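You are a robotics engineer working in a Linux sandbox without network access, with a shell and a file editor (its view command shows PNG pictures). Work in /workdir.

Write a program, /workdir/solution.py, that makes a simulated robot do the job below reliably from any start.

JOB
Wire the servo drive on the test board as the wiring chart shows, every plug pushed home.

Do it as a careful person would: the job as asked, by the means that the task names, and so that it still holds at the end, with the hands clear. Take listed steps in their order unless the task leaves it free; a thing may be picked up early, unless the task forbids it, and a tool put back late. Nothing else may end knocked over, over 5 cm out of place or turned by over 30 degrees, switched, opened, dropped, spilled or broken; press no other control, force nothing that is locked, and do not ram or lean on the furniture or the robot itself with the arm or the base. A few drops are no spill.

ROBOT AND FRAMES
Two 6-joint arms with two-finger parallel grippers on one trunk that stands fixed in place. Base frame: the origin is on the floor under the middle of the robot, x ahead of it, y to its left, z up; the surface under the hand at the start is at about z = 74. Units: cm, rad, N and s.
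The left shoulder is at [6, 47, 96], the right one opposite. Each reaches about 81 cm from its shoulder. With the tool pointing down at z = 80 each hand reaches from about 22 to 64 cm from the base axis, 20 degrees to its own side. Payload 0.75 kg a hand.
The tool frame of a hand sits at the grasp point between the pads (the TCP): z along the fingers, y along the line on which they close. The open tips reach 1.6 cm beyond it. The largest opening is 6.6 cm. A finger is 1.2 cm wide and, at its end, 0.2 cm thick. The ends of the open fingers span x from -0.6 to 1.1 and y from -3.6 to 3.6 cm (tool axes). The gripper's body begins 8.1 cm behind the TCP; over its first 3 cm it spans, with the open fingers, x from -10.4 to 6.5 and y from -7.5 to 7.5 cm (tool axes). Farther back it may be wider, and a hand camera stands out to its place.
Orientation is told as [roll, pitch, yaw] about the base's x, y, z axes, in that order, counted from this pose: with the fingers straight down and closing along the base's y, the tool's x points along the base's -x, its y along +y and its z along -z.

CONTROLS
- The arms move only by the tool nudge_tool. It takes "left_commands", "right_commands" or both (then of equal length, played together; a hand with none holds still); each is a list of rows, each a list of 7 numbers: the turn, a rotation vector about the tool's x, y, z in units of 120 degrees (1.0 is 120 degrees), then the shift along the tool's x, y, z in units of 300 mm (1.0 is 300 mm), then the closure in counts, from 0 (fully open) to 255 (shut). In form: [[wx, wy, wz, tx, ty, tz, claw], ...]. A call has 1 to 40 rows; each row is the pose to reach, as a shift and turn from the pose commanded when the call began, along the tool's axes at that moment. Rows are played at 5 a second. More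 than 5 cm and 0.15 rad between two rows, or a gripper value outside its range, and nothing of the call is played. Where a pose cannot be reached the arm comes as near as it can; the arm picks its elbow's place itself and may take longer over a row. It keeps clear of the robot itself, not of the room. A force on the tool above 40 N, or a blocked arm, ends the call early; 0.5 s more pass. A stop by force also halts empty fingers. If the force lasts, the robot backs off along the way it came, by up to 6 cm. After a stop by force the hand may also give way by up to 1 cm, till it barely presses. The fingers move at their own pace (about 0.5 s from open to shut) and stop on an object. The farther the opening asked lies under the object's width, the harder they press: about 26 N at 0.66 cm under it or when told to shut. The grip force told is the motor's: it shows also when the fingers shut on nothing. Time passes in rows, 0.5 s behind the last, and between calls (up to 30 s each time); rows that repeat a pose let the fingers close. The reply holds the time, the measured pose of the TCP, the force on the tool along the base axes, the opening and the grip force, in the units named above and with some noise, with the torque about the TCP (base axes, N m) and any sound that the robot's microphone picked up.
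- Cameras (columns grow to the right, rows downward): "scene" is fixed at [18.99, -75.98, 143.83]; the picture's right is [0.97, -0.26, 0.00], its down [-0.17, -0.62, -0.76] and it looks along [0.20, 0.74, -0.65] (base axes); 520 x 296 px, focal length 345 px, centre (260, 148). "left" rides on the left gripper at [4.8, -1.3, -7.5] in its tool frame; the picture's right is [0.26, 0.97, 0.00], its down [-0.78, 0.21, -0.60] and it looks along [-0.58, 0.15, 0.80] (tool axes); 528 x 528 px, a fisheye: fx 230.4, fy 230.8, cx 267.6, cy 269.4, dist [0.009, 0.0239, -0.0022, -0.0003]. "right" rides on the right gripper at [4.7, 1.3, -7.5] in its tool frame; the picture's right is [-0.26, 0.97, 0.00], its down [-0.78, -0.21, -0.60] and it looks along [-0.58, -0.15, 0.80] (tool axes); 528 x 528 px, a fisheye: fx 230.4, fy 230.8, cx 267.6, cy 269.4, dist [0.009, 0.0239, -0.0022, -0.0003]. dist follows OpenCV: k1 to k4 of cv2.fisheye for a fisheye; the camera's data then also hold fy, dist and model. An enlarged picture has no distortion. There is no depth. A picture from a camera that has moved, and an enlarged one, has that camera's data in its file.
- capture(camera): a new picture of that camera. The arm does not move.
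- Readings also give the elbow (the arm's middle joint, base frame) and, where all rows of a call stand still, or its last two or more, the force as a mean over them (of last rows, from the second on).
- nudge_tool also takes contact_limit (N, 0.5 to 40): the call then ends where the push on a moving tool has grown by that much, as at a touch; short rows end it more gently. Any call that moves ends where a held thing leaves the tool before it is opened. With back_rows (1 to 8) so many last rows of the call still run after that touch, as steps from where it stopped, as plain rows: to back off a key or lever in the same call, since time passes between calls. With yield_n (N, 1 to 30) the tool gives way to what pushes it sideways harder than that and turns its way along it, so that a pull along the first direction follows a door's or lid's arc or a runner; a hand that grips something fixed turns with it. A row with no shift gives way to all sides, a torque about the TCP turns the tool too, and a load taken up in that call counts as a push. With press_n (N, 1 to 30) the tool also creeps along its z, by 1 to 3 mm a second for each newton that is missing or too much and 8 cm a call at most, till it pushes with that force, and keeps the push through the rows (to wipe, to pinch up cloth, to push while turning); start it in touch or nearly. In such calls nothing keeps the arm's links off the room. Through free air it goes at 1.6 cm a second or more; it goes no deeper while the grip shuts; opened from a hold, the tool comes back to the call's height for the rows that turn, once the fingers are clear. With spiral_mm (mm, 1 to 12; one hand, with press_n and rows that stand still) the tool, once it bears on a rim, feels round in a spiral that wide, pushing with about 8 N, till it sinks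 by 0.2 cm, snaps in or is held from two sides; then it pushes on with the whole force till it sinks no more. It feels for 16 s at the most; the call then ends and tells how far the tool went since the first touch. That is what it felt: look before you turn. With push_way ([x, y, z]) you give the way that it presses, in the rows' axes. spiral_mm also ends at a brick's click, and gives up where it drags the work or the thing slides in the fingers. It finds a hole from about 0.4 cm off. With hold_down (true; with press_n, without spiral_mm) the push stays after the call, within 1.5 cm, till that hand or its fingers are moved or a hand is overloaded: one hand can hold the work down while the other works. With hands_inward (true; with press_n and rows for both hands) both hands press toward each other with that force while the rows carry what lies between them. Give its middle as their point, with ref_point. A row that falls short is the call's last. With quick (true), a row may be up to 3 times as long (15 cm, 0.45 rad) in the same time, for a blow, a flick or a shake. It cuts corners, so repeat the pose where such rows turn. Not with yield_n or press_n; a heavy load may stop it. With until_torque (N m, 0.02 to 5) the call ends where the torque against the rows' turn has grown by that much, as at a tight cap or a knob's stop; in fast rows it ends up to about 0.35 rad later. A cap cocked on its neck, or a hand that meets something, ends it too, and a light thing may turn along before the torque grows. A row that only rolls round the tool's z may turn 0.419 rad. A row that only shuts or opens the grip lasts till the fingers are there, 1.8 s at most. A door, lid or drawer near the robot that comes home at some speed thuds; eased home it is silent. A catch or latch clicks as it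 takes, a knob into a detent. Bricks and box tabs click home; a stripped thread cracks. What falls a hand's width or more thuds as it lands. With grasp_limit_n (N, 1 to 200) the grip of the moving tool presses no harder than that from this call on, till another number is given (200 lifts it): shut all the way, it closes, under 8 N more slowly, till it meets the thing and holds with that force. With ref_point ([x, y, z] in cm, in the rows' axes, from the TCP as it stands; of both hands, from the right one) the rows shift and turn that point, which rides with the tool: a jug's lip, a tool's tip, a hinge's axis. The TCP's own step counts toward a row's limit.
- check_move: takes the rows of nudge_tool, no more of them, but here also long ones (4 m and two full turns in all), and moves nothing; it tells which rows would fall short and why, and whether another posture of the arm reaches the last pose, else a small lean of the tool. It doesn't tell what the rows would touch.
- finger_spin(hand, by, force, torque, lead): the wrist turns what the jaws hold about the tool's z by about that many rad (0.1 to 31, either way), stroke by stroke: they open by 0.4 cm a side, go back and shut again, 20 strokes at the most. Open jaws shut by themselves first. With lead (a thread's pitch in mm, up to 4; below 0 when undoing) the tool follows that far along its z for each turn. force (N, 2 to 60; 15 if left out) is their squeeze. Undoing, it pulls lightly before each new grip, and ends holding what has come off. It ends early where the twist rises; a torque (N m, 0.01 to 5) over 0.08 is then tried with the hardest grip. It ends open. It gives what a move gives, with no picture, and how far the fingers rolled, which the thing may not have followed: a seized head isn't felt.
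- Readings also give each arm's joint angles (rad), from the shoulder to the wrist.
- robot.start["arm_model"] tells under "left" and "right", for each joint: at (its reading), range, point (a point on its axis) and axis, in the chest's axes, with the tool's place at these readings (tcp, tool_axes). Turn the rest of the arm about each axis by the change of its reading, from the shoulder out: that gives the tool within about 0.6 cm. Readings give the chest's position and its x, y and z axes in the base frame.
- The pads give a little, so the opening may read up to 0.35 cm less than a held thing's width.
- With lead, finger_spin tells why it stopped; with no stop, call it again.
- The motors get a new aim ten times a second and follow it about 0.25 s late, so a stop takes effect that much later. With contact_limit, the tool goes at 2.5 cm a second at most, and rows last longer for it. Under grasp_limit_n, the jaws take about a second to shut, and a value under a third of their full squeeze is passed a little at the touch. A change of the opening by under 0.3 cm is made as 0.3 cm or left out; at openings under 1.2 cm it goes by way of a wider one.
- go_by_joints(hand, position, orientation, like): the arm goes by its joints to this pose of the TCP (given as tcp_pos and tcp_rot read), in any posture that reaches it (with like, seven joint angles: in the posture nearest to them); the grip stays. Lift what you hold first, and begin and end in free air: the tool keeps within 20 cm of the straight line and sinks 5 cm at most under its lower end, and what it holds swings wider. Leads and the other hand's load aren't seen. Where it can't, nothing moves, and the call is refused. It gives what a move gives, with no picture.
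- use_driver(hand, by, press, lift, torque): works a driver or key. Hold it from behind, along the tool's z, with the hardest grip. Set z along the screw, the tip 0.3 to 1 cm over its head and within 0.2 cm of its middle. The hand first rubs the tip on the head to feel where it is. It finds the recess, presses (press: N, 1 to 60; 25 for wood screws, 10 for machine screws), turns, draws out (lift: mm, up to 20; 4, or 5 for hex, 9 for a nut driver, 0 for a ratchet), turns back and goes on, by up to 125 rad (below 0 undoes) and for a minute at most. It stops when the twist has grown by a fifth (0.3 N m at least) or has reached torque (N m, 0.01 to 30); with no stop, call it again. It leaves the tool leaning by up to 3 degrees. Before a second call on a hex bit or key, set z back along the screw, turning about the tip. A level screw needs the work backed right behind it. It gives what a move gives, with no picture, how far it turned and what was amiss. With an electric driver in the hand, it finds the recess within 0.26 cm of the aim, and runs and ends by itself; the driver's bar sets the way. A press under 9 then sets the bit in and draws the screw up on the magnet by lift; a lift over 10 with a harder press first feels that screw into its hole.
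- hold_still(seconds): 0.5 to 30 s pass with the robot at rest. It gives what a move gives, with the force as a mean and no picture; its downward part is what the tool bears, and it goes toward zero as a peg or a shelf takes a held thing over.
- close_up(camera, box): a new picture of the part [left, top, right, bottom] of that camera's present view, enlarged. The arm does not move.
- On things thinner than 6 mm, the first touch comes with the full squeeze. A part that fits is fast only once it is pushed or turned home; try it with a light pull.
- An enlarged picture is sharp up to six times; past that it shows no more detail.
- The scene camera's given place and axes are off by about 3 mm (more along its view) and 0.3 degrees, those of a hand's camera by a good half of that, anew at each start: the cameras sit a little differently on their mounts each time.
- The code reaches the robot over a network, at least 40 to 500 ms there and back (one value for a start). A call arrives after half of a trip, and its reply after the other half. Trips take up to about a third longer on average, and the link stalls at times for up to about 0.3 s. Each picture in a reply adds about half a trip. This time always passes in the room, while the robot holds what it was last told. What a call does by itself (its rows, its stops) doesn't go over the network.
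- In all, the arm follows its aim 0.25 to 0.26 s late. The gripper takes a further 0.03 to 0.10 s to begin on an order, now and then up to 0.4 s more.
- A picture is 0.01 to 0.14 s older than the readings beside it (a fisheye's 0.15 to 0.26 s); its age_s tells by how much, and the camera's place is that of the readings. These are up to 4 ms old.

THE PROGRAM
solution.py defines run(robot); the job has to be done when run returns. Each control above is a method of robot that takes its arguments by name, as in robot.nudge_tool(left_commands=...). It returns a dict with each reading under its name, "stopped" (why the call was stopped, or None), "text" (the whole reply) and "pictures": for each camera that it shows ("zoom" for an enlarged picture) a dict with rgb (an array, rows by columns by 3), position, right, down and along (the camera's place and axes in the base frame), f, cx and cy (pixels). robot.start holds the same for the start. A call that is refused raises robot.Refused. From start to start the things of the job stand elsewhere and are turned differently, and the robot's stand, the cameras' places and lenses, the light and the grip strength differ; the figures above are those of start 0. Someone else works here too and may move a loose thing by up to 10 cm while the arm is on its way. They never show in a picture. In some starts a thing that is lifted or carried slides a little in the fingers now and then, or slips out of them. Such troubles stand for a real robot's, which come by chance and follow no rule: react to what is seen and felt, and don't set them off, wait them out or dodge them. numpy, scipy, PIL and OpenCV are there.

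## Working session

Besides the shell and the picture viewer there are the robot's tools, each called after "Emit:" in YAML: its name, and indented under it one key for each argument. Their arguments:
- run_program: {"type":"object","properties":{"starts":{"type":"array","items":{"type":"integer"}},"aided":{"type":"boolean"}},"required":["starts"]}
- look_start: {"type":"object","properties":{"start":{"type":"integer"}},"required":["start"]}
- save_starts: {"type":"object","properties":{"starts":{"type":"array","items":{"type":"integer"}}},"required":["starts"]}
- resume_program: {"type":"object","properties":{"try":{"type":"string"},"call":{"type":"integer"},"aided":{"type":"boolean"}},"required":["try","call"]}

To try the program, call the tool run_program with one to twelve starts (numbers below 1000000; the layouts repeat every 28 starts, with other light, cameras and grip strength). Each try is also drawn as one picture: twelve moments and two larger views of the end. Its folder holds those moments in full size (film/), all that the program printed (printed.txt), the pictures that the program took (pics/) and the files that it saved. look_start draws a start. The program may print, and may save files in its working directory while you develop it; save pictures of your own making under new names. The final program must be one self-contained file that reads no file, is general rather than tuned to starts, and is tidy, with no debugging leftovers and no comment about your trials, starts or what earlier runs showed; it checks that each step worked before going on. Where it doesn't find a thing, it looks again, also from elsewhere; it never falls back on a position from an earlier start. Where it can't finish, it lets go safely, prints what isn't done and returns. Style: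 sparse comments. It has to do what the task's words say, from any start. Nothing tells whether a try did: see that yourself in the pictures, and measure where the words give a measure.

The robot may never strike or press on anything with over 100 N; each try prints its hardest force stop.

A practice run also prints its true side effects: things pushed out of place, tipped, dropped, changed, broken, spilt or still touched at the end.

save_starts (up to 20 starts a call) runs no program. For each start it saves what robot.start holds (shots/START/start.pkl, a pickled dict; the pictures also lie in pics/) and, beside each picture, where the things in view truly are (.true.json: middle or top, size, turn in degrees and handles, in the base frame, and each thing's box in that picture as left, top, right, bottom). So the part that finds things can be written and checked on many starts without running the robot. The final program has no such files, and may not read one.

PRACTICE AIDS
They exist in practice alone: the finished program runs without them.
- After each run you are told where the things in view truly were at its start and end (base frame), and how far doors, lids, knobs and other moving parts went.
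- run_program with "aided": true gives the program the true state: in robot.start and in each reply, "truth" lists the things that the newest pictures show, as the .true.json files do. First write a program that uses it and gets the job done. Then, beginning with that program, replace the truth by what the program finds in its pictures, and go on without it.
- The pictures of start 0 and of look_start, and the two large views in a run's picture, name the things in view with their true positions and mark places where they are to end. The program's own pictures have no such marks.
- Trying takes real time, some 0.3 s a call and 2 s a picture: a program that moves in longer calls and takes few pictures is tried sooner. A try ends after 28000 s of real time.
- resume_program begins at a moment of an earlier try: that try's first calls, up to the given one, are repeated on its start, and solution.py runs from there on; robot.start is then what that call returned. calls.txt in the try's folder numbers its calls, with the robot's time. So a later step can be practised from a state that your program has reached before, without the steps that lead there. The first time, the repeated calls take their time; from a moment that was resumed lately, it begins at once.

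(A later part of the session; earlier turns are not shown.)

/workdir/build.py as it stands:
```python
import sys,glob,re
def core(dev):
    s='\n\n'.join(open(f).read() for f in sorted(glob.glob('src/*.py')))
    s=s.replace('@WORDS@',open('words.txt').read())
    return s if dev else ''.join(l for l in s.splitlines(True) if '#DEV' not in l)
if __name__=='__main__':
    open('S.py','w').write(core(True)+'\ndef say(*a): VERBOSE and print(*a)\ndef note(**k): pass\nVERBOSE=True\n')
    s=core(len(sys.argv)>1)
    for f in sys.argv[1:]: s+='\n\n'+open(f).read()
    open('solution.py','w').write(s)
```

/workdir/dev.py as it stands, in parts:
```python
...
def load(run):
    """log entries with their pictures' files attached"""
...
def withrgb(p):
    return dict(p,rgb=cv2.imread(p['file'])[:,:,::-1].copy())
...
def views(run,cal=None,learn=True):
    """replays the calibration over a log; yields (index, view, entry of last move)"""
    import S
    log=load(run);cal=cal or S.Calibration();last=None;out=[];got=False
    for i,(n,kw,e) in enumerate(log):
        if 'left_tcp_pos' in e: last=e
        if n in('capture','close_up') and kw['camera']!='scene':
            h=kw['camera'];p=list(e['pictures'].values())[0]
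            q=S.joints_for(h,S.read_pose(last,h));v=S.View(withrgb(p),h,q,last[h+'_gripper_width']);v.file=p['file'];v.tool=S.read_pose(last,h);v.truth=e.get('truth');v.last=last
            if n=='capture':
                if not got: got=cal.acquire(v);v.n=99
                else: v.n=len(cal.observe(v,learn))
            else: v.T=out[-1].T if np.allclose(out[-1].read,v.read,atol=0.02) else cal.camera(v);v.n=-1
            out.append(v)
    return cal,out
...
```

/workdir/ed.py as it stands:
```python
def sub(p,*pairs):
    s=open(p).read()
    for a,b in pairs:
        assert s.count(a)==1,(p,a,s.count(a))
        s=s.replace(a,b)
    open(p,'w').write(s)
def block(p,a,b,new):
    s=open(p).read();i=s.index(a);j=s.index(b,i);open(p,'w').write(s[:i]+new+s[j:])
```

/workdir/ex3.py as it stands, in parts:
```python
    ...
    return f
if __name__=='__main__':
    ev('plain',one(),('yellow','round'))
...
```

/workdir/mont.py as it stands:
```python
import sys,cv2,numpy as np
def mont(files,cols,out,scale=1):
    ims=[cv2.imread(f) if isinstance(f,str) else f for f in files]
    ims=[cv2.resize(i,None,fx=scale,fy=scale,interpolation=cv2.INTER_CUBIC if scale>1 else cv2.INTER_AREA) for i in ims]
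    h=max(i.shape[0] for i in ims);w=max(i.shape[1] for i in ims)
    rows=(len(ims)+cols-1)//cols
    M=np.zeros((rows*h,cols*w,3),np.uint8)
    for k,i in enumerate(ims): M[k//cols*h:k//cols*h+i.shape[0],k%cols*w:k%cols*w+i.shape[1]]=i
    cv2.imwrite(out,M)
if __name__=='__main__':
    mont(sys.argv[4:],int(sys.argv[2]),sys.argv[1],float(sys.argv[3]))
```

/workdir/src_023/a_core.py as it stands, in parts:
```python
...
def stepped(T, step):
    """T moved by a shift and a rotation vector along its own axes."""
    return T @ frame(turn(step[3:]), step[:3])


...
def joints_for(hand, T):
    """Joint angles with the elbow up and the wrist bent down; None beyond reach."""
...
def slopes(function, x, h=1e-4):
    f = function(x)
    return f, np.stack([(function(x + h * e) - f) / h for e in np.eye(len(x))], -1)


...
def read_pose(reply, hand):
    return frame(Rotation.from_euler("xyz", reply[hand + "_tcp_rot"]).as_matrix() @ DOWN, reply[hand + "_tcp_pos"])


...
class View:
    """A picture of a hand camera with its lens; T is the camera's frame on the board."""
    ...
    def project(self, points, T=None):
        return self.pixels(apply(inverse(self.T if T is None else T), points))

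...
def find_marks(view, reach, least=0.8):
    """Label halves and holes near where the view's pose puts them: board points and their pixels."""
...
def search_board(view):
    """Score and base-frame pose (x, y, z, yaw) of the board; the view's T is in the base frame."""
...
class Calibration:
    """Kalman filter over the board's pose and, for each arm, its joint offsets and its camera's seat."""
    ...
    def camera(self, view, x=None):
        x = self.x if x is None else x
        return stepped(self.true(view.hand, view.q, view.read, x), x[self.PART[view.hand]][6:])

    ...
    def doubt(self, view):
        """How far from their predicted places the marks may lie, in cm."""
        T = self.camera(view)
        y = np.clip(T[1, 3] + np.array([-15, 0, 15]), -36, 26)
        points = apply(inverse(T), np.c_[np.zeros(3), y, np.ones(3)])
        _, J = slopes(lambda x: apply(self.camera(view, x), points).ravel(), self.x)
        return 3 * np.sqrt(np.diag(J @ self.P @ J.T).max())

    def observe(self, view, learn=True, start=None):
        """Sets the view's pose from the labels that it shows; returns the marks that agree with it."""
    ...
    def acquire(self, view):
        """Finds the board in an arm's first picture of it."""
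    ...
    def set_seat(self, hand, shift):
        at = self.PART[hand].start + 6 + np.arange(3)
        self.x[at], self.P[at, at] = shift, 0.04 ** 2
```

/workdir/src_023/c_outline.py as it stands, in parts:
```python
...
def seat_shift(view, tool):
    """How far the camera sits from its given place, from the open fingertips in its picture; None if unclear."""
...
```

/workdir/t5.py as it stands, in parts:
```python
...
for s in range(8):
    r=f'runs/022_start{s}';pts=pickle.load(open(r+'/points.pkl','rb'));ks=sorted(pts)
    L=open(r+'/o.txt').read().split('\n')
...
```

```bash
cd /workdir && sed -n 60,361p src/a_core.py
```

```text
    return frame(T[:3, :3].T, -T[:3, :3].T @ T[:3, 3])


def apply(T, points):
    return np.asarray(points, float) @ T[:3, :3].T + T[:3, 3]


def shifted(T, by):
    return frame(T[:3, :3], T[:3, 3] + by)


def stepped(T, step):
    """T moved by a shift and a rotation vector along its own axes."""
    return T @ frame(turn(step[3:]), step[:3])


def step_between(A, B):
    D = inverse(A) @ B
    return np.r_[D[:3, 3], turn_of(D[:3, :3])]


DOWN = np.diag([-1.0, 1.0, -1.0])


def tool_pose(position, yaw=0.0, lean=0.0):
    """Fingers down, leaning forward by lean, with the camera behind them."""
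    return frame(turn(EZ * yaw) @ turn(-EY * lean) @ DOWN, position)


def links(hand, q):
    """Shoulder, elbow, wrist and the tool's frame, in the base frame."""
    s = SIDE[hand]
    shoulder = np.array([6.0, 47.0 * s, 96.0])
    R = turn(-EZ * s * q[0]) @ turn(EY * q[1])
    elbow = shoulder + R @ [6.0, 0.0, 30.0]
    R = R @ turn(EY * (q[2] - np.pi / 2))
    wrist = elbow + 30.0 * R[:, 0]
    R = R @ turn(-EX * s * q[3]) @ turn(EY * q[4]) @ turn(-EX * s * q[5])
    return shoulder, elbow, wrist, frame(R @ turn(EY * np.pi / 2), wrist + 19.97 * R[:, 0])


def forward(hand, q):
    return links(hand, q)[3]


def joints_for(hand, T):
    """Joint angles with the elbow up and the wrist bent down; None beyond reach."""
    s = SIDE[hand]
    w = T[:3, 3] - 19.97 * T[:3, 2] - [6.0, 47.0 * s, 96.0]
    upper, crook, d = np.hypot(6, 30), np.arctan2(6, 30), np.linalg.norm(w)
    if not 3.0 < d < upper + 29.99:
        return None
    q0 = -s * np.arctan2(w[1], w[0])
    q1 = np.arctan2(np.hypot(w[0], w[1]), w[2]) - np.arccos((upper ** 2 + d * d - 900) / (2 * upper * d)) - crook
    q2 = np.pi - np.arccos((upper ** 2 + 900 - d * d) / (60 * upper)) + crook
    M = (turn(-EZ * s * q0) @ turn(EY * (q1 + q2 - np.pi / 2))).T @ T[:3, :3] @ turn(-EY * np.pi / 2)
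    return np.array([q0, q1, q2, -s * np.arctan2(M[1, 0], -M[2, 0]), np.arccos(np.clip(M[0, 0], -1, 1)),
                     -s * np.arctan2(M[0, 1], M[0, 2])])


def slopes(function, x, h=1e-4):
    f = function(x)
    return f, np.stack([(function(x + h * e) - f) / h for e in np.eye(len(x))], -1)


def read_joints(reply, hand):
    return np.array(reply[hand + "_joint angles"])[[0, 1, 3, 4, 5, 6]]


def read_pose(reply, hand):
    return frame(Rotation.from_euler("xyz", reply[hand + "_tcp_rot"]).as_matrix() @ DOWN, reply[hand + "_tcp_pos"])


# ---------------------------------------------------------------- pictures

class View:
    """A picture of a hand camera with its lens; T is the camera's frame on the board."""

    def __init__(self, picture, hand, q, opening=0.0):
        self.rgb, self.hand, self.q, self.opening = np.ascontiguousarray(picture["rgb"]), hand, q, opening
        u, _, v = np.linalg.svd(np.array([picture["right"], picture["down"], picture["along"]], float).T)
        self.read = frame(u @ v, picture["position"])
        self.f = np.array([picture["f"], picture.get("fy", picture["f"])])
        self.c = np.array([picture["cx"], picture["cy"]]) - 0.5
        self.k = np.array(picture["dist"]) if picture.get("model") == "fisheye" else None
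        self.T = self.seat = self.maps = None

    def stretch(self, angle):
        a = angle * angle
        return 1 + a * (self.k[0] + a * (self.k[1] + a * (self.k[2] + a * self.k[3])))

    def pixels(self, X):
        """Pixels of points given in the camera's own frame."""
        if self.k is None:
            return X[..., :2] / np.maximum(X[..., 2:], 1e-3) * self.f + self.c
        r = np.hypot(X[..., 0], X[..., 1]) + 1e-9
        angle = np.minimum(np.arctan2(r, X[..., 2]), 1.6)
        return X[..., :2] * (angle * self.stretch(angle) / r)[..., None] * self.f + self.c

    def project(self, points, T=None):
        return self.pixels(apply(inverse(self.T if T is None else T), points))

    def shows(self, uv):
        size = np.array(self.rgb.shape[1::-1])
        inside = ((uv > 1) & (uv < size - 2)).all(-1)
        return inside if self.k is None else inside & (np.linalg.norm(uv - size / 2, axis=-1) < 0.49 * size[0])

    def past_fingers(self, points):
        """Which points of the board frame the fingers leave in sight."""
        eye = self.seat[:3, 3]
        ray = apply(self.seat @ inverse(self.T), points) - eye
        at = eye + ray * (1.6 - eye[2]) / np.maximum(ray[..., 2:], 1e-3)
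        return (at[..., 0] > 1.5) | ((np.abs(at[..., 1]) < self.opening / 2 - 0.5) & (at[..., 0] > -5))

    def sample(self, points, image=None):
        uv = self.project(points).astype(np.float32)
        return cv2.remap(self.rgb if image is None else image, uv, None, cv2.INTER_CUBIC), self.shows(uv)


def grid(corner, right, down, columns, rows, pitch):
    v, u = (np.mgrid[:rows, :columns] + 0.5) * pitch
    return np.asarray(corner, float) + u[..., None] * right + v[..., None] * down


def peak(score):
    """Best score and its place (column, row), to a fraction of a pixel; None at the border."""
    _, best, _, (u, v) = cv2.minMaxLoc(score)
    if not (0 < u < score.shape[1] - 1 and 0 < v < score.shape[0] - 1):
        return best, None
    fine = [0.5 * (a - c) / min(a - 2 * b + c, -1e-9) for a, b, c in (score[v, u - 1:u + 2], score[v - 1:v + 2, u])]
    return best, np.array([u, v]) + fine


def match(image, template):
    score = cv2.matchTemplate(image, template, cv2.TM_CCOEFF_NORMED)
    return np.nan_to_num(score, nan=0.0, posinf=0.0, neginf=0.0)


# ---------------------------------------------------------------- the board

PITCH = 0.05


def socket_print(word):
    """Label and hole as they appear on a unit's face: y from 2.5 to -2.5, z from 3 to -1.4."""
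    P = grid((0, 2.5, 3.0), -EY, -EZ, 100, 88, PITCH)
    y, z, size = np.abs(P[..., 1]), np.abs(P[..., 2]), HOLES[word]
    outside = np.hypot(y, z) - size[0] / 2 if len(size) == 1 else np.maximum(y - size[0] / 2, z - size[1] / 2)
    ink = np.clip(0.5 - outside / PITCH, 0, 1).astype(np.float32)
    ink[8:36, 8:92] = WORDS[word]
    return 1 - ink


PRINTS = {word: socket_print(word) for word in HOLES}
PATCHES = [(7, 8, 43, 28), (50, 8, 43, 28), (24, 44, 52, 32)]


def grey_of(view):
    return cv2.cvtColor(view.rgb, cv2.COLOR_RGB2GRAY).astype(np.float32)


def find_marks(view, reach, least=0.8):
    """Label halves and holes near where the view's pose puts them: board points and their pixels."""
    grey, n = grey_of(view), int(round(reach / PITCH))
    points, seen, names = [], [], []
    for index, (word, y) in enumerate(SOCKETS):
        centre = np.array([0.0, y, 1.0])
        uv = view.project([centre, centre + 0.1 * EY, centre + 0.1 * EZ])
        blur = 0.1 / (np.linalg.norm(uv[1:] - uv[0], axis=1) + 1e-9) / PITCH
        if not view.shows(uv[0]) or view.T[0, 3] > -1 or blur.max() > 6:
            continue
        model = cv2.GaussianBlur(PRINTS[word], (0, 0), 0.7 * blur[0] + 0.2, sigmaY=0.7 * blur[1] + 0.2)
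        corner = np.array([0, y + 2.5 + n * PITCH, 3 + n * PITCH])
        flat, inside = view.sample(grid(corner, -EY, -EZ, 100 + 2 * n, 88 + 2 * n, PITCH), grey)
        for part, (u, v, w, h) in enumerate(PATCHES):
            if not inside[v + n:v + n + h, u + n:u + n + w].all():
                continue
            best, at = peak(match(flat[v:v + h + 2 * n, u:u + w + 2 * n], model[v:v + h, u:u + w]))
            if at is not None and best > (least + 0.1 if part == 2 else least):
                point = np.array([0, y + 2.5 - (u + w / 2) * PITCH, 3 - (v + h / 2) * PITCH])
                points.append(point)
                seen.append(view.project(point - np.r_[0, at - n] * PITCH))
                names.append((index, part))
    return np.array(points), np.array(seen), names


def search_board(view):
    """Score and base-frame pose (x, y, z, yaw) of the board; the view's T is in the base frame."""
    pitch, grey = 0.125, grey_of(view)
    small = {word: cv2.GaussianBlur(cv2.resize(image, (40, 35), interpolation=cv2.INTER_AREA), (0, 0), 0.8)[2:31, 2:38]
             for word, image in PRINTS.items()}
    height, found = TABLE_IN_BASE - TABLE, (0.0, None)
    for x in np.arange(37.0, 64.0, 0.75):
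        for yaw in np.arange(-0.15, 0.16, 0.05):
            right = -turn(EZ * yaw) @ EY
            corner = np.array([x, -5, height + 5.75]) - 60 * right
            flat, inside = view.sample(grid(corner, right, -EZ, 1040, 77, pitch), grey)
            flat[~inside] = 0
            flat += np.float32(2) * (np.indices(flat.shape).sum(0) % 2)
            scores = {word: cv2.dilate(np.maximum(match(flat, image) - 0.45, 0), np.ones((5, 5)))
                      for word, image in small.items()}
            total = sum(scores[word][:, int((26 - y) / pitch):][:, :500] for word, y in SOCKETS)
            _, best, _, (u, v) = cv2.minMaxLoc(total)
            best -= 0.02 * abs(v - 24)
            if best > found[0]:
                origin = corner + (u * pitch + 2.25 + 26) * right
                found = (best, np.array([origin[0], origin[1], height + (24 - v) * pitch, yaw]))
    return found


class Calibration:
    """Kalman filter over the board's pose and, for each arm, its joint offsets and its camera's seat."""

    PART = {"left": slice(4, 16), "right": slice(16, 28)}

    def __init__(self):
        arm = [0.02, 0.012, 0.012, 0.035, 0.035, 0.035] + [0.3] * 3 + [0.004] * 3
        self.x = np.r_[48.0, -6.0, TABLE_IN_BASE - TABLE, 0.0, np.zeros(24)]
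        self.P = np.diag(np.r_[3.0, 3.0, 0.05, 0.08, arm, arm] ** 2)

    def board(self, x=None):
        x = self.x if x is None else x
        return frame(turn(EZ * x[3]), x[:3])

    def offsets(self, hand):
        return self.x[self.PART[hand]][:6]

    def true(self, hand, q, read, x=None):
        """Where a frame that rides on the hand truly is on the board."""
        x = self.x if x is None else x
        return inverse(self.board(x)) @ forward(hand, q + x[self.PART[hand]][:6]) @ inverse(forward(hand, q)) @ read

    def camera(self, view, x=None):
        x = self.x if x is None else x
        return stepped(self.true(view.hand, view.q, view.read, x), x[self.PART[view.hand]][6:])

    def joints(self, hand, T):
        q = joints_for(hand, self.board() @ T)
        return None if q is None else q - self.offsets(hand)

    def fit(self, view, points, seen, softness):
        """State, covariance, camera pose and pixel errors that explain one picture's marks."""
        prior = np.r_[self.x, np.zeros(6)]
        spread = np.diag(np.r_[np.zeros(28), [0.04] * 3, [0.0012] * 3] ** 2)
        spread[:28, :28] = self.P
        weight, x = np.linalg.inv(spread), prior.copy()
        used = np.r_[0:4, self.PART[view.hand], 28:34]

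        def place(values):
            state = x.copy()
            state[used] = values
            return stepped(self.camera(view, state), state[28:])

        for soft in softness:
            error, part = slopes(lambda values: (view.project(points, place(values)) - seen).ravel(), x[used])
            J = np.zeros((len(error), 34))
            J[:, used] = part
            w = np.repeat(1 / (1 + (error.reshape(-1, 2) ** 2).sum(1) / soft ** 2), 2) / (0.6 * soft) ** 2
            H = J.T @ (J * w[:, None]) + weight
            x = x - np.linalg.solve(H, J.T @ (w * error) + weight @ (x - prior))
        T = place(x[used])
        return x[:28], np.linalg.inv(H)[:28, :28], T, np.linalg.norm(view.project(points, T) - seen, axis=1)

    def doubt(self, view):
        """How far from their predicted places the marks may lie, in cm."""
        T = self.camera(view)
        y = np.clip(T[1, 3] + np.array([-15, 0, 15]), -36, 26)
        points = apply(inverse(T), np.c_[np.zeros(3), y, np.ones(3)])
        _, J = slopes(lambda x: apply(self.camera(view, x), points).ravel(), self.x)
        return 3 * np.sqrt(np.diag(J @ self.P @ J.T).max())

    def observe(self, view, learn=True, start=None):
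        """Sets the view's pose from the labels that it shows; returns the marks that agree with it."""
        view.T = self.camera(view) if start is None else start
        reach, scale = np.clip(self.doubt(view) + 0.25, 0.4, 1.6), view.f[0] / 230
        for radius, softness in ((reach, (12, 6, 3, 1.5, 0.8)), (0.25, (3, 1.5, 0.8, 0.5, 0.4))):
            points, seen, names = find_marks(view, radius)
            if len(names) < 3:
                view.T = self.camera(view)
                return []
            x, P, view.T, error = self.fit(view, points, seen, np.array(softness) * np.sqrt(scale))
        good = [name for name, e in zip(names, error) if e < 0.8 * scale]
        if len(good) < max(3, 0.6 * len(names)):
            view.T = self.camera(view)
            return []
        if learn and len(good) >= 5:
            self.x, self.P = x, P
        return good

    def acquire(self, view):
        """Finds the board in an arm's first picture of it."""
        view.T = view.read
        score, pose = search_board(view)
        if score < 1.0:
            return False
        if self.P[0, 0] > 8:
            self.x[[0, 1, 3]] = pose[[0, 1, 3]]
        return len(self.observe(view, start=inverse(self.board(pose)) @ view.read)) >= 8

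    def set_seat(self, hand, shift):
        at = self.PART[hand].start + 6 + np.arange(3)
        self.x[at], self.P[at, at] = shift, 0.04 ** 2
```

```bash
cd /workdir && cat > cl.py <<'E'
import sys,pickle,S
from dev import *
run='runs/'+sys.argv[1].replace('s','_start');a,b=map(int,sys.argv[2:4])
pts=pickle.load(open(run+'/points.pkl','rb'))
np.set_printoptions(precision=3,suppress=True,linewidth=250)
log=[x for x in load(run) if x[0]!='note']
cal=S.Calibration();last=None
for i,(n,kw,e) in enumerate(log):
    if 'left_tcp_pos' in e: last=e
    if i in pts:
        cal.x,cal.P=pts[i]['x'].copy(),pts[i]['P'].copy()
        if a<=i<=b: print(i,cal.x[:4],cal.x[4:13],cal.x[16:25])
    if a<=i<=b and n=='capture':
        h=kw['camera'];p=e['pictures'][h]
        v=S.View(withrgb(p),h,S.joints_for(h,S.read_pose(last,h)),last[h+'_gripper_width'])
        T0=cal.camera(v);v.T=T0;n0=len(S.find_marks(v,0.4)[2]);n1=len(S.find_marks(v,1.2)[2]);g=cal.observe(v)
        print('   ',i,h,n0,n1,len(g),(v.T-T0)[:3,3],T0[:3,3].round(0))
E
python3 cl.py 023s19 27 242 | head -90
```

```text
27 [46.584 -0.406 78.253  0.026] [-0.029 -0.018  0.006  0.065  0.076 -0.001  0.194  0.046 -0.127] [ 0.02  -0.006  0.003  0.017 -0.031 -0.07  -0.023  0.023  0.037]
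    29 left 0 4 0 [0. 0. 0.] [-12.  11.  30.]
    31 left 1 0 0 [0. 0. 0.] [-12.  34.  29.]
    33 right 19 19 19 [ 0.018 -0.021 -0.059] [-12. -10.  29.]
    35 right 13 13 12 [ 0.012 -0.027  0.004] [-12. -33.  29.]
    37 left 2 3 0 [0. 0. 0.] [-5. 22.  7.]
    43 left 1 4 0 [0. 0. 0.] [-13.  25.   6.]
    55 left 0 5 0 [0. 0. 0.] [-14.  25.   6.]
81 [46.615 -0.339 78.262  0.027] [-0.03  -0.019  0.008  0.065  0.075 -0.001  0.199  0.048 -0.125] [ 0.02  -0.004 -0.     0.017 -0.03  -0.071 -0.018  0.03   0.046]
    84 left 2 5 0 [0. 0. 0.] [-12.  25.  10.]
86 [46.615 -0.339 78.262  0.027] [-0.03  -0.019  0.008  0.065  0.075 -0.001  0.199  0.048 -0.125] [ 0.02  -0.004 -0.     0.017 -0.03  -0.071 -0.018  0.03   0.046]
    88 left 0 6 0 [0. 0. 0.] [-12.  11.  30.]
    90 left 0 1 0 [0. 0. 0.] [-12.  34.  29.]
    93 right 18 18 17 [ 0.005 -0.005 -0.017] [-12. -10.  29.]
    95 right 12 12 11 [ 0.006 -0.018  0.009] [-12. -33.  29.]
    97 left 1 1 0 [0. 0. 0.] [-11.  22.   7.]
    100 left 0 0 0 [0. 0. 0.] [-12.  35.  30.]
    103 right 14 14 13 [ 0.006 -0.017 -0.008] [-12. -33.  30.]
104 [46.629 -0.308 78.265  0.027] [-0.03  -0.02   0.009  0.065  0.075 -0.002  0.202  0.049 -0.124] [ 0.02  -0.003 -0.001  0.017 -0.03  -0.071 -0.017  0.033  0.049]
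    106 left 0 3 0 [0. 0. 0.] [-12.  11.  30.]
    108 left 0 1 0 [0. 0. 0.] [-12.  34.  29.]
    110 right 18 18 17 [ 0.015  0.002 -0.027] [-12. -10.  29.]
    112 right 13 13 13 [-0.004 -0.027  0.008] [-12. -33.  29.]
    114 left 1 1 0 [0. 0. 0.] [-10.  22.   7.]
    117 left 0 0 0 [0. 0. 0.] [-12.  34.  30.]
    120 right 13 13 12 [-0.006 -0.021  0.007] [-12. -33.  29.]
121 [46.65  -0.281 78.267  0.027] [-0.031 -0.02   0.009  0.065  0.075 -0.002  0.203  0.049 -0.124] [ 0.02  -0.002 -0.003  0.017 -0.03  -0.072 -0.016  0.038  0.053]
    123 left 0 3 0 [0. 0. 0.] [-12.  11.  30.]
    125 left 0 1 0 [0. 0. 0.] [-12.  34.  29.]
    127 right 19 19 17 [0.018 0.021 0.   ] [-12. -10.  29.]
    129 right 11 11 12 [-0.002 -0.03   0.004] [-12. -33.  30.]
    131 left 0 0 0 [0. 0. 0.] [-13.  15.   9.]
137 [46.651 -0.278 78.265  0.027] [-0.031 -0.02   0.009  0.065  0.075 -0.002  0.204  0.049 -0.124] [ 0.02  -0.002 -0.003  0.017 -0.03  -0.072 -0.015  0.041  0.051]
    140 left 0 3 0 [0. 0. 0.] [-12.  11.  30.]
    142 left 1 1 0 [0. 0. 0.] [-12.  34.  30.]
    145 right 18 18 18 [ 0.02  -0.02  -0.023] [-12. -10.  29.]
    147 right 13 13 13 [ 0.018 -0.01  -0.003] [-12. -33.  30.]
    149 left 0 0 0 [0. 0. 0.] [-19.  24.   7.]
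    152 left 1 0 0 [0. 0. 0.] [-12.  34.  30.]
    155 right 13 13 12 [ 0.006  0.011 -0.008] [-12. -33.  30.]
156 [46.651 -0.274 78.268  0.027] [-0.031 -0.02   0.009  0.065  0.075 -0.002  0.205  0.049 -0.123] [ 0.02  -0.002 -0.003  0.017 -0.029 -0.072 -0.014  0.046  0.053]
    158 left 0 3 0 [0. 0. 0.] [-12.  11.  30.]
    160 left 1 2 0 [0. 0. 0.] [-12.  34.  30.]
    162 right 17 17 19 [ 0.016 -0.009 -0.023] [-12. -10.  29.]
    164 right 14 14 13 [ 0.004 -0.019  0.006] [-12. -33.  30.]
    166 left 0 0 0 [0. 0. 0.] [-20.  24.   7.]
    169 left 0 1 0 [0. 0. 0.] [-12.  34.  30.]
    172 right 13 13 12 [ 0.007  0.006 -0.001] [-12. -33.  29.]
173 [46.656 -0.266 78.271  0.027] [-0.031 -0.021  0.009  0.065  0.075 -0.002  0.205  0.05  -0.123] [ 0.02  -0.001 -0.003  0.017 -0.029 -0.072 -0.013  0.051  0.055]
    175 left 0 3 0 [0. 0. 0.] [-12.  11.  30.]
    177 left 0 0 0 [0. 0. 0.] [-12.  34.  30.]
    179 right 20 20 20 [0.005 0.016 0.006] [-12. -10.  29.]
    181 right 13 13 13 [-0.005  0.006 -0.001] [-12. -33.  30.]
    183 left 0 0 0 [0. 0. 0.] [-21.  18.   9.]
189 [46.654 -0.269 78.272  0.027] [-0.031 -0.021  0.009  0.065  0.075 -0.002  0.205  0.05  -0.123] [ 0.02  -0.001 -0.003  0.017 -0.029 -0.072 -0.012  0.054  0.056]
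    191 left 0 4 0 [0. 0. 0.] [-12.  11.  30.]
    193 left 0 1 0 [0. 0. 0.] [-12.  34.  30.]
    195 right 19 19 19 [-0.001 -0.001  0.   ] [-12. -10.  29.]
    197 right 13 13 13 [ 0.004 -0.003 -0.005] [-12. -33.  30.]
    199 left 1 1 0 [0. 0. 0.] [-21.  16.   7.]
    202 left 0 1 0 [0. 0. 0.] [-12.  34.  30.]
    205 right 14 14 13 [ 0.003  0.005 -0.011] [-12. -33.  30.]
206 [46.652 -0.27  78.273  0.027] [-0.031 -0.021  0.009  0.065  0.075 -0.002  0.205  0.05  -0.123] [ 0.02  -0.002 -0.003  0.017 -0.029 -0.072 -0.011  0.057  0.057]
    208 left 0 5 0 [0. 0. 0.] [-12.  11.  30.]
    210 left 0 0 0 [0. 0. 0.] [-12.  34.  30.]
    212 right 16 16 16 [ 0.009  0.028 -0.01 ] [-12. -10.  29.]
    214 right 12 12 12 [-0.002 -0.026  0.005] [-12. -33.  29.]
    216 left 2 2 0 [0. 0. 0.] [-21.  17.   7.]
    219 left 0 2 0 [0. 0. 0.] [-12.  34.  30.]
    222 right 12 12 11 [ 0.007 -0.002 -0.01 ] [-12. -33.  29.]
223 [46.653 -0.266 78.272  0.027] [-0.031 -0.021  0.009  0.065  0.075 -0.002  0.206  0.05  -0.123] [ 0.02  -0.001 -0.003  0.017 -0.029 -0.072 -0.01   0.06   0.058]
    225 left 0 3 0 [0. 0. 0.] [-12.  11.  30.]
    227 left 1 2 0 [0. 0. 0.] [-12.  34.  29.]
    229 right 21 21 20 [0.014 0.01  0.002] [-12. -10.  29.]
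    231 right 13 13 14 [-0.004  0.001 -0.004] [-12. -33.  30.]
    233 left 3 3 0 [0. 0. 0.] [-9. -3.  9.]
    239 left 2 6 0 [0. 0. 0.] [-11.  20.   8.]
```

```bash
cd /workdir && cat > cl2.py <<'E'
import sys,pickle,S
from dev import *
np.set_printoptions(precision=3,suppress=True,linewidth=250)
def prep(run,upto=27):
    log=[x for x in load(run) if x[0]!='note']
    cal=S.Calibration();last=None;out=[]
    st=log[0][2]
    for h in S.SIDE:
        v=S.View(withrgb(st['pictures'][h]),h,None);s=S.seat_shift(v,S.read_pose(st,h))
        if s is not None: cal.set_seat(h,s)
    for i,(n,kw,e) in enumerate(log[:upto]):
        if 'left_tcp_pos' in e: last=e
        if n=='capture':
            h=kw['camera'];p=e['pictures'][h]
            if p['file']: out.append((i,S.View(withrgb(p),h,S.joints_for(h,S.read_pose(last,h)),last[h+'_gripper_width'])))
    return cal,out
if __name__=='__main__':
  cal,vs=prep('runs/'+sys.argv[1].replace('s','_start'),int(sys.argv[2]));got=set()
  print(cal.x)
  for i,v in vs:
    if v.hand not in got:
        v.T=v.read;print(S.search_board(v));ok=cal.acquire(v);got|={v.hand} if ok else set();print(i,v.hand,'acq',ok,cal.x[:4],cal.x[cal.PART[v.hand]]);continue
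    T0=cal.camera(v);d=cal.doubt(v);g=cal.observe(v)
    print(i,v.hand,round(d,2),len(g),(v.T-T0)[:3,3],cal.x[:4],cal.x[cal.PART[v.hand]][:9],v.q.round(2))
E
python3 cl2.py 023s19 27; python3 cl.py 023s19 223 700 | grep -v right | cut -c1-120 | sed -n '1,60p'
```

```text
[48.    -6.    78.2    0.     0.     0.     0.     0.     0.     0.     0.136  0.004 -0.184  0.     0.     0.     0.     0.     0.     0.     0.     0.    -0.023  0.015  0.002  0.     0.     0.   ]
(3.5121066188812256, array([45.231, -5.375, 78.45 , -0.05 ]))
4 left acq True [44.552 -4.343 78.195 -0.081] [-0.002 -0.006 -0.003  0.023  0.012 -0.026  0.135  0.007 -0.184  0.001  0.     0.001]
6 left 0.36 24 [-0.013 -0.146  0.134] [44.769 -3.152 78.196 -0.044] [ 0.001 -0.01  -0.002  0.041  0.043 -0.012  0.134  0.006 -0.183] [ 1.31  0.46  1.78 -1.05  0.89  1.92]
8 left 0.63 6 [-0.061 -0.177 -0.109] [44.831 -2.458 78.207 -0.015] [ 0.009 -0.006 -0.008  0.055  0.075  0.003  0.132  0.003 -0.163] [ 1.1   0.41  1.82 -0.61  0.73  1.44]
10 left 0.24 3 [-0.075  0.016 -0.097] [44.831 -2.458 78.207 -0.015] [ 0.009 -0.006 -0.008  0.055  0.075  0.003  0.132  0.003 -0.163] [ 1.09  0.33  1.89 -0.53  1.06  2.12]
12 left 0.41 15 [ 0.078 -0.18  -0.01 ] [44.618 -2.309 78.202 -0.01 ] [ 0.014 -0.007 -0.006  0.067  0.081  0.005  0.137  0.022 -0.144] [ 0.81  0.09  2.25  0.05  0.31 -0.18]
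14 left 0.47 0 [0. 0. 0.] [44.618 -2.309 78.202 -0.01 ] [ 0.014 -0.007 -0.006  0.067  0.081  0.005  0.137  0.022 -0.144] [ 0.34 -0.04  1.82 -0.06  1.28  0.34]
(3.2429312896728515, array([49.3  , -2.015, 78.7  , -0.1  ]))
16 right acq True [46.356 -0.879 78.202  0.024] [ 0.022 -0.016  0.019  0.017 -0.028 -0.063 -0.034  0.02  -0.001  0.001  0.001  0.001]
18 right 0.3 30 [ 0.013 -0.019 -0.047] [46.455 -0.792 78.2    0.026] [ 0.02  -0.015  0.017  0.015 -0.031 -0.065 -0.035  0.022  0.   ] [ 1.27  0.5   1.7  -1.02  0.97  1.95]
20 right 0.48 6 [ 0.052 -0.012 -0.007] [46.497 -0.73  78.203  0.027] [ 0.018 -0.013  0.015  0.015 -0.033 -0.066 -0.036  0.028  0.001] [ 1.05  0.44  1.77 -0.57  0.81  1.48]
22 right 0.23 9 [ 0.072 -0.049 -0.108] [46.481 -0.625 78.229  0.025] [ 0.02  -0.011  0.012  0.015 -0.033 -0.065 -0.019  0.028  0.022] [ 1.04  0.35  1.82 -0.49  1.17  2.14]
24 right 0.37 20 [ 0.082 -0.006  0.069] [46.516 -0.502 78.235  0.025] [ 0.02  -0.008  0.006  0.019 -0.03  -0.07  -0.022  0.028  0.026] [ 0.75  0.12  2.18  0.15  0.43 -0.23]
26 right 0.36 13 [ 0.002 -0.104 -0.045] [46.584 -0.406 78.253  0.026] [ 0.02  -0.006  0.003  0.017 -0.031 -0.07  -0.023  0.023  0.037] [ 0.32  0.04  1.72 -0.02  1.42  0.38]
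223 [46.653 -0.266 78.272  0.027] [-0.031 -0.021  0.009  0.065  0.075 -0.002  0.206  0.05  -0.123] [ 0.02  -0.001 -0.003
    225 left 0 3 0 [0. 0. 0.] [-12.  11.  30.]
    227 left 1 2 0 [0. 0. 0.] [-12.  34.  29.]
    233 left 3 3 0 [0. 0. 0.] [-9. -3.  9.]
    239 left 2 6 0 [0. 0. 0.] [-11.  20.   8.]
    248 left 3 5 0 [0. 0. 0.] [-10.  20.   8.]
    284 left 0 0 0 [0. 0. 0.] [-12.  34.  30.]
288 [46.653 -0.268 78.272  0.027] [-0.031 -0.021  0.009  0.065  0.075 -0.002  0.206  0.05  -0.123] [ 0.019 -0.001 -0.003
    290 left 0 3 0 [0. 0. 0.] [-12.  11.  30.]
    292 left 0 1 0 [0. 0. 0.] [-12.  34.  30.]
    298 left 5 5 5 [ 0.044 -0.05  -0.127] [-20.  15.   7.]
    301 left 0 1 0 [0. 0. 0.] [-12.  34.  30.]
305 [46.695 -0.317 78.292  0.026] [-0.032 -0.019  0.007  0.064  0.074 -0.004  0.198  0.032 -0.118] [ 0.018 -0.002 -0.003
    307 left 0 4 0 [0. 0. 0.] [-12.  11.  30.]
    309 left 0 0 0 [0. 0. 0.] [-12.  34.  30.]
    315 left 0 0 0 [0. 0. 0.] [-20.   7.   9.]
321 [46.694 -0.318 78.293  0.026] [-0.032 -0.019  0.007  0.064  0.074 -0.004  0.198  0.032 -0.118] [ 0.018 -0.002 -0.003
    323 left 0 5 0 [0. 0. 0.] [-12.  11.  30.]
    325 left 0 2 0 [0. 0. 0.] [-12.  34.  30.]
    331 left 2 2 0 [0. 0. 0.] [-18.   6.   7.]
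    333 left 2 2 0 [0. 0. 0.] [-17.   7.   7.]
    339 left 5 6 6 [-0.087  0.092 -0.297] [-13.  20.   6.]
350 [46.883 -0.503 78.312  0.022] [-0.034 -0.012  0.     0.058  0.073 -0.005  0.209  0.029 -0.098] [ 0.014 -0.002 -0.003
    352 left 0 9 0 [0. 0. 0.] [-12.  12.  30.]
    354 left 0 6 0 [0. 0. 0.] [-12.  34.  30.]
    360 left 4 7 7 [0.109 0.105 0.007] [-13.  -2.   7.]
    366 left 5 6 5 [ 0.05   0.014 -0.065] [-14.   3.   5.]
380 [46.989 -0.583 78.321  0.019] [-0.036 -0.01  -0.002  0.057  0.071 -0.008  0.199  0.026 -0.098] [ 0.012 -0.002 -0.003
    382 left 0 10 0 [0. 0. 0.] [-12.  12.  30.]
    384 left 0 11 0 [0. 0. 0.] [-12.  35.  30.]
411 [46.99  -0.583 78.322  0.019] [-0.036 -0.01  -0.002  0.057  0.071 -0.008  0.199  0.026 -0.098] [ 0.012 -0.002 -0.003
    415 left 0 12 0 [0. 0. 0.] [-12.  12.  30.]
    417 left 0 10 0 [0. 0. 0.] [-12.  35.  30.]
443 [46.995 -0.578 78.323  0.019] [-0.036 -0.01  -0.002  0.057  0.071 -0.008  0.199  0.026 -0.099] [ 0.012 -0.002 -0.003
    447 left 0 12 0 [0. 0. 0.] [-12.  12.  29.]
    449 left 2 11 0 [0. 0. 0.] [-12.  35.  29.]
473 [46.994 -0.578 78.324  0.019] [-0.036 -0.01  -0.002  0.057  0.071 -0.008  0.199  0.026 -0.099] [ 0.012 -0.002 -0.003
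    477 left 0 11 0 [0. 0. 0.] [-12.  12.  30.]
    479 left 1 9 0 [0. 0. 0.] [-12.  35.  30.]
504 [46.997 -0.573 78.328  0.019] [-0.037 -0.01  -0.002  0.056  0.072 -0.008  0.2    0.027 -0.099] [ 0.012 -0.002 -0.003
    508 left 0 11 0 [0. 0. 0.] [-12.  12.  30.]
    510 left 1 8 0 [0. 0. 0.] [-12.  35.  30.]
534 [46.998 -0.571 78.327  0.019] [-0.037 -0.01  -0.002  0.056  0.072 -0.008  0.2    0.027 -0.099] [ 0.012 -0.002 -0.003
    538 left 0 10 0 [0. 0. 0.] [-12.  12.  30.]
    540 left 1 8 0 [0. 0. 0.] [-12.  35.  30.]
565 [46.997 -0.571 78.325  0.019] [-0.037 -0.01  -0.002  0.057  0.072 -0.008  0.2    0.027 -0.099] [ 0.012 -0.002 -0.003
    569 left 0 9 0 [0. 0. 0.] [-12.  11.  30.]
    571 left 2 8 0 [0. 0. 0.] [-12.  35.  29.]
    577 left 3 3 3 [ 0.014  0.026 -0.016] [-15.  25.   8.]
583 [46.998 -0.569 78.325  0.019] [-0.037 -0.01  -0.002  0.057  0.071 -0.008  0.2    0.027 -0.099] [ 0.012 -0.002 -0.004
    585 left 0 9 0 [0. 0. 0.] [-12.  12.  30.]
    587 left 0 10 0 [0. 0. 0.] [-12.  34.  29.]
    593 left 0 0 0 [0. 0. 0.] [-22.  28.   8.]
    600 left 3 3 3 [-0.045 -0.033 -0.123] [-12.  25.   7.]
612 [46.998 -0.568 78.323  0.019] [-0.037 -0.01  -0.002  0.057  0.071 -0.008  0.2    0.026 -0.099] [ 0.012 -0.002 -0.004
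    614 left 0 6 0 [0. 0. 0.] [-12.  12.  29.]
    616 left 2 9 0 [0. 0. 0.] [-12.  35.  29.]
    622 left 7 7 7 [-0.061 -0.024 -0.067] [-21.  16.   7.]
    628 left 3 3 3 [ 0.035 -0.001 -0.065] [-13.   8.   6.]
642 [47.009 -0.575 78.323  0.019] [-0.036 -0.011 -0.001  0.056  0.071 -0.007  0.188  0.027 -0.086] [ 0.012 -0.002 -0.004
```

```bash
cd /workdir && cat ed.py && python3 - <<'E'
from ed import *
sub('src/a_core.py',
("""        self.P = np.diag(np.r_[3.0, 3.0, 0.05, 0.08, arm, arm] ** 2)
""","""        self.P = np.diag(np.r_[3.0, 3.0, 0.05, 0.08, arm, arm] ** 2)
        self.prior, self.sightings = (self.x, self.P), []
"""),
("""        good = [name for name, e in zip(names, error) if e < 0.8 * scale]
        if len(good) < max(3, 0.6 * len(names)):
            view.T = self.camera(view)
            return []
        if learn and len(good) >= 5:
            self.x, self.P = x, P
        return good
""","""        good = error < 0.8 * scale
        if good.sum() < max(3, 0.6 * len(names)):
            view.T = self.camera(view)
            return []
        if good.sum() >= 5:
            self.x, self.P = x, P
            if len(self.sightings) < 16:
                self.sightings.append((view, points[good], seen[good]))
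                self.refit()
        return [name for name, fits in zip(names, good) if fits]

    def refit(self):
        \"\"\"Fits the first pictures all at once, since the filter goes astray while the state still moves far.\"\"\"
        for _ in range(2):
            H = np.linalg.inv(self.prior[1])
            slope = H @ (self.x - self.prior[0])
            for view, points, seen in self.sightings:
                error, J = self.errors(view, points, seen, np.r_[self.x, np.zeros(6)])
                noise = 0.24 ** 2 * np.eye(len(error)) + J[:, 28:] * WOBBLE ** 2 @ J[:, 28:].T
                weighted = np.linalg.solve(noise, J[:, :28]).T
                H, slope = H + weighted @ J[:, :28], slope + weighted @ error
            self.x, self.P = self.x - np.linalg.solve(H, slope), np.linalg.inv(H)
"""),
("def observe(self, view, learn=True, start=None):","def observe(self, view, start=None):"),
("""class Calibration:
""","""# How far a camera's pose strays from what the calibration explains.
WOBBLE = np.array([0.04] * 3 + [0.0012] * 3)


class Calibration:
"""))
block('src/a_core.py','    def fit(self, view, points, seen, softness):','    def doubt(self, view):','''    def errors(self, view, points, seen, x):
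        """Pixel errors of a picture's marks, and their slopes, for a state followed by the camera's wobble."""
        used = np.r_[0:4, self.PART[view.hand], 28:34]

        def error_for(values):
            state = x.copy()
            state[used] = values
            return (view.project(points, stepped(self.camera(view, state), state[28:])) - seen).ravel()

        J = np.zeros((seen.size, 34))
        error, J[:, used] = slopes(error_for, x[used])
        return error, J

    def fit(self, view, points, seen, softness):
        """State, covariance, camera pose and pixel errors that explain one picture's marks."""
        x = prior = np.r_[self.x, np.zeros(6)]
        weight = np.linalg.inv(block_diag(self.P, np.diag(WOBBLE ** 2)))
        for soft in softness:
            error, J = self.errors(view, points, seen, x)
            w = np.repeat(1 / (1 + (error.reshape(-1, 2) ** 2).sum(1) / soft ** 2), 2) / (0.6 * soft) ** 2
            H = J.T @ (J * w[:, None]) + weight
            x = x - np.linalg.solve(H, J.T @ (w * error) + weight @ (x - prior))
        T = stepped(self.camera(view, x), x[28:])
        return x[:28], np.linalg.inv(H)[:28, :28], T, np.linalg.norm(view.project(points, T) - seen, axis=1)

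''')
E
sed -n 1,30p src/a_core.py | cut -c1-150; grep -n "def doubt" -B4 src/a_core.py
```

```text
def sub(p,*pairs):
    s=open(p).read()
    for a,b in pairs:
        assert s.count(a)==1,(p,a,s.count(a))
        s=s.replace(a,b)
    open(p,'w').write(s)
def block(p,a,b,new):
    s=open(p).read();i=s.index(a);j=s.index(b,i);open(p,'w').write(s[:i]+new+s[j:])
"""Wires the servo drive: reads the chart, picks up each plug and pushes it into its labelled socket.

All work is done in the board frame (cm): the origin is the middle socket of the control box,
x points into the sockets, y to the left and z up.
"""
import base64
import zlib
from collections import Counter

import cv2
import numpy as np
from scipy.ndimage import gaussian_filter1d
from scipy.sparse import coo_matrix
from scipy.sparse.csgraph import dijkstra
from scipy.spatial.transform import Rotation

SIDE = {"left": 1, "right": -1}
OTHER = {"left": "right", "right": "left"}
EX, EY, EZ = np.eye(3)
TABLE = -4.2
TABLE_IN_BASE = 74.0

SOCKETS = [("POWER", 25.87), ("SENSOR", 20.87), ("POWER", 9.2), ("SENSOR", 4.6), ("LAMP", 0.0),
           ("KEYS", -4.6), ("PEDAL", -9.2), ("PEDAL", -19.12), ("KEYS", -27.09), ("LAMP", -35.53)]
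HOLES = {"POWER": (1.93, 0.99), "SENSOR": (1.33, 0.79), "LAMP": (0.7,), "KEYS": (1.09,), "PEDAL": (1.09,)}

# The lettering of the five labels, 84 x 28 pixels each.
LETTERING = (
@WORDS@
)
326-            x = x - np.linalg.solve(H, J.T @ (w * error) + weight @ (x - prior))
327-        T = stepped(self.camera(view, x), x[28:])
328-        return x[:28], np.linalg.inv(H)[:28, :28], T, np.linalg.norm(view.project(points, T) - seen, axis=1)
329-
330:    def doubt(self, view):
```

```bash
cd /workdir && sed -i 's/^from scipy.ndimage import gaussian_filter1d/from scipy.linalg import block_diag\nfrom scipy.ndimage import gaussian_filter1d/' src/a_core.py && cp S.py S_old.py && python3 build.py devlog.py && time python3 cl2.py 023s19 100 | cut -c1-200
```

```text
[48.    -6.    78.2    0.     0.     0.     0.     0.     0.     0.     0.136  0.004 -0.184  0.     0.     0.     0.     0.     0.     0.     0.     0.    -0.023  0.015  0.002  0.     0.     0.   ]
(3.5121066188812256, array([45.231, -5.375, 78.45 , -0.05 ]))
4 left acq True [44.534 -4.33  78.195 -0.081] [-0.002 -0.007 -0.003  0.025  0.012 -0.026  0.135  0.007 -0.184  0.001  0.     0.001]
6 left 0.35 24 [-0.03  -0.141  0.108] [44.715 -3.163 78.196 -0.045] [ 0.003 -0.01  -0.001  0.039  0.043 -0.009  0.134  0.005 -0.183] [ 1.31  0.46  1.78 -1.05  0.89  1.92]
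8 left 0.75 6 [-0.04  -0.203 -0.086] [44.913 -2.259 78.205 -0.011] [ 0.007 -0.007 -0.005  0.054  0.075  0.007  0.131  0.003 -0.163] [ 1.1   0.41  1.82 -0.61  0.73  1.44]
10 left 0.23 3 [-0.094 -0.012 -0.104] [44.913 -2.259 78.205 -0.011] [ 0.007 -0.007 -0.005  0.054  0.075  0.007  0.131  0.003 -0.163] [ 1.09  0.33  1.89 -0.53  1.06  2.12]
12 left 0.38 15 [ 0.094 -0.163  0.031] [44.905 -2.043 78.201 -0.003] [ 0.008 -0.007 -0.006  0.066  0.081  0.008  0.129  0.011 -0.15 ] [ 0.81  0.09  2.25  0.05  0.31 -0.18]
14 left 0.47 0 [0. 0. 0.] [44.905 -2.043 78.201 -0.003] [ 0.008 -0.007 -0.006  0.066  0.081  0.008  0.129  0.011 -0.15 ] [ 0.34 -0.04  1.82 -0.06  1.28  0.34]
(3.2429312896728515, array([49.3  , -2.015, 78.7  , -0.1  ]))
16 right acq True [46.455 -0.672 78.202  0.029] [ 0.019 -0.014  0.016  0.015 -0.033 -0.067 -0.033  0.02  -0.     0.001  0.001  0.   ]
18 right 0.3 30 [-0.006  0.015 -0.028] [46.429 -0.683 78.201  0.028] [ 0.02  -0.014  0.016  0.015 -0.032 -0.066 -0.034  0.021  0.001] [ 1.27  0.5   1.7  -1.02  0.97  1.95]
20 right 0.48 6 [ 0.045 -0.004 -0.014] [46.448 -0.624 78.205  0.028] [ 0.02  -0.012  0.013  0.015 -0.033 -0.067 -0.036  0.029  0.002] [ 1.05  0.44  1.77 -0.57  0.81  1.48]
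22 right 0.23 9 [ 0.062 -0.047 -0.108] [46.433 -0.521 78.233  0.027] [ 0.021 -0.01   0.01   0.015 -0.033 -0.066 -0.018  0.028  0.025] [ 1.04  0.35  1.82 -0.49  1.17  2.14]
24 right 0.37 20 [ 0.072 -0.001  0.067] [46.465 -0.404 78.239  0.027] [ 0.021 -0.007  0.004  0.019 -0.03  -0.071 -0.02   0.029  0.029] [ 0.75  0.12  2.18  0.15  0.43 -0.23]
26 right 0.36 12 [ 0.003 -0.089 -0.044] [46.539 -0.298 78.257  0.028] [ 0.021 -0.005  0.001  0.017 -0.031 -0.071 -0.021  0.024  0.04 ] [ 0.32  0.04  1.72 -0.02  1.42  0.38]
29 left 0.37 0 [0. 0. 0.] [46.539 -0.298 78.257  0.028] [-0.03  -0.018  0.007  0.064  0.076  0.002  0.184  0.027 -0.13 ] [ 0.84  0.46  1.14 -0.07  1.48  0.84]
31 left 0.44 0 [0. 0. 0.] [46.539 -0.298 78.257  0.028] [-0.03  -0.018  0.007  0.064  0.076  0.002  0.184  0.027 -0.13 ] [ 0.38 -0.    1.79 -0.06  1.29  0.38]
33 right 0.17 19 [ 0.018 -0.004 -0.054] [46.543 -0.271 78.261  0.028] [ 0.021 -0.004 -0.     0.017 -0.03  -0.071 -0.016  0.033  0.046] [ 0.78  0.47  1.11 -0.02  1.6   0.85]
35 right 0.13 12 [ 0.01  -0.02   0.003] [46.554 -0.245 78.263  0.028] [ 0.021 -0.003 -0.001  0.017 -0.03  -0.071 -0.016  0.033  0.047] [ 0.32  0.04  1.73 -0.02  1.41  0.38]
37 left 0.29 0 [0. 0. 0.] [46.554 -0.245 78.263  0.028] [-0.031 -0.019  0.008  0.064  0.076  0.002  0.189  0.029 -0.128] [ 0.75  0.52  1.86 -0.71  0.94  2.69]
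43 left 0.21 0 [0. 0. 0.] [46.554 -0.245 78.263  0.028] [-0.031 -0.019  0.008  0.064  0.076  0.002  0.189  0.029 -0.128] [ 0.75  0.37  2.17 -1.05  0.33  1.63]
55 left 0.22 0 [0. 0. 0.] [46.554 -0.245 78.263  0.028] [-0.031 -0.019  0.008  0.064  0.076  0.002  0.189  0.029 -0.128] [ 0.74  0.36  2.2  -1.12  0.28  1.71]
84 left 0.19 0 [0. 0. 0.] [46.554 -0.245 78.263  0.028] [-0.031 -0.019  0.008  0.064  0.076  0.002  0.189  0.029 -0.128] [ 0.73  0.29  2.12 -0.84  0.39  1.37]
88 left 0.37 0 [0. 0. 0.] [46.554 -0.245 78.263  0.028] [-0.031 -0.019  0.008  0.064  0.076  0.002  0.189  0.029 -0.128] [ 0.84  0.46  1.13 -0.07  1.49  0.84]
90 left 0.44 0 [0. 0. 0.] [46.554 -0.245 78.263  0.028] [-0.031 -0.019  0.008  0.064  0.076  0.002  0.189  0.029 -0.128] [ 0.38  0.    1.79 -0.06  1.29  0.38]
93 right 0.11 17 [ 0.005  0.002 -0.014] [46.55  -0.244 78.261  0.028] [ 0.021 -0.003 -0.001  0.017 -0.03  -0.071 -0.015  0.036  0.047] [ 0.78  0.46  1.11 -0.01  1.6   0.84]
95 right 0.11 11 [ 0.004 -0.013  0.008] [46.542 -0.249 78.26   0.028] [ 0.022 -0.003 -0.001  0.017 -0.03  -0.071 -0.015  0.036  0.046] [ 0.32  0.04  1.73 -0.02  1.41  0.38]
97 left 0.21 0 [0. 0. 0.] [46.542 -0.249 78.26   0.028] [-0.031 -0.019  0.008  0.064  0.076  0.002  0.19   0.029 -0.128] [ 0.77  0.44  2.01 -0.86  0.6   1.81]
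real	0m28.643s
user	0m25.317s
sys	0m3.514s
```

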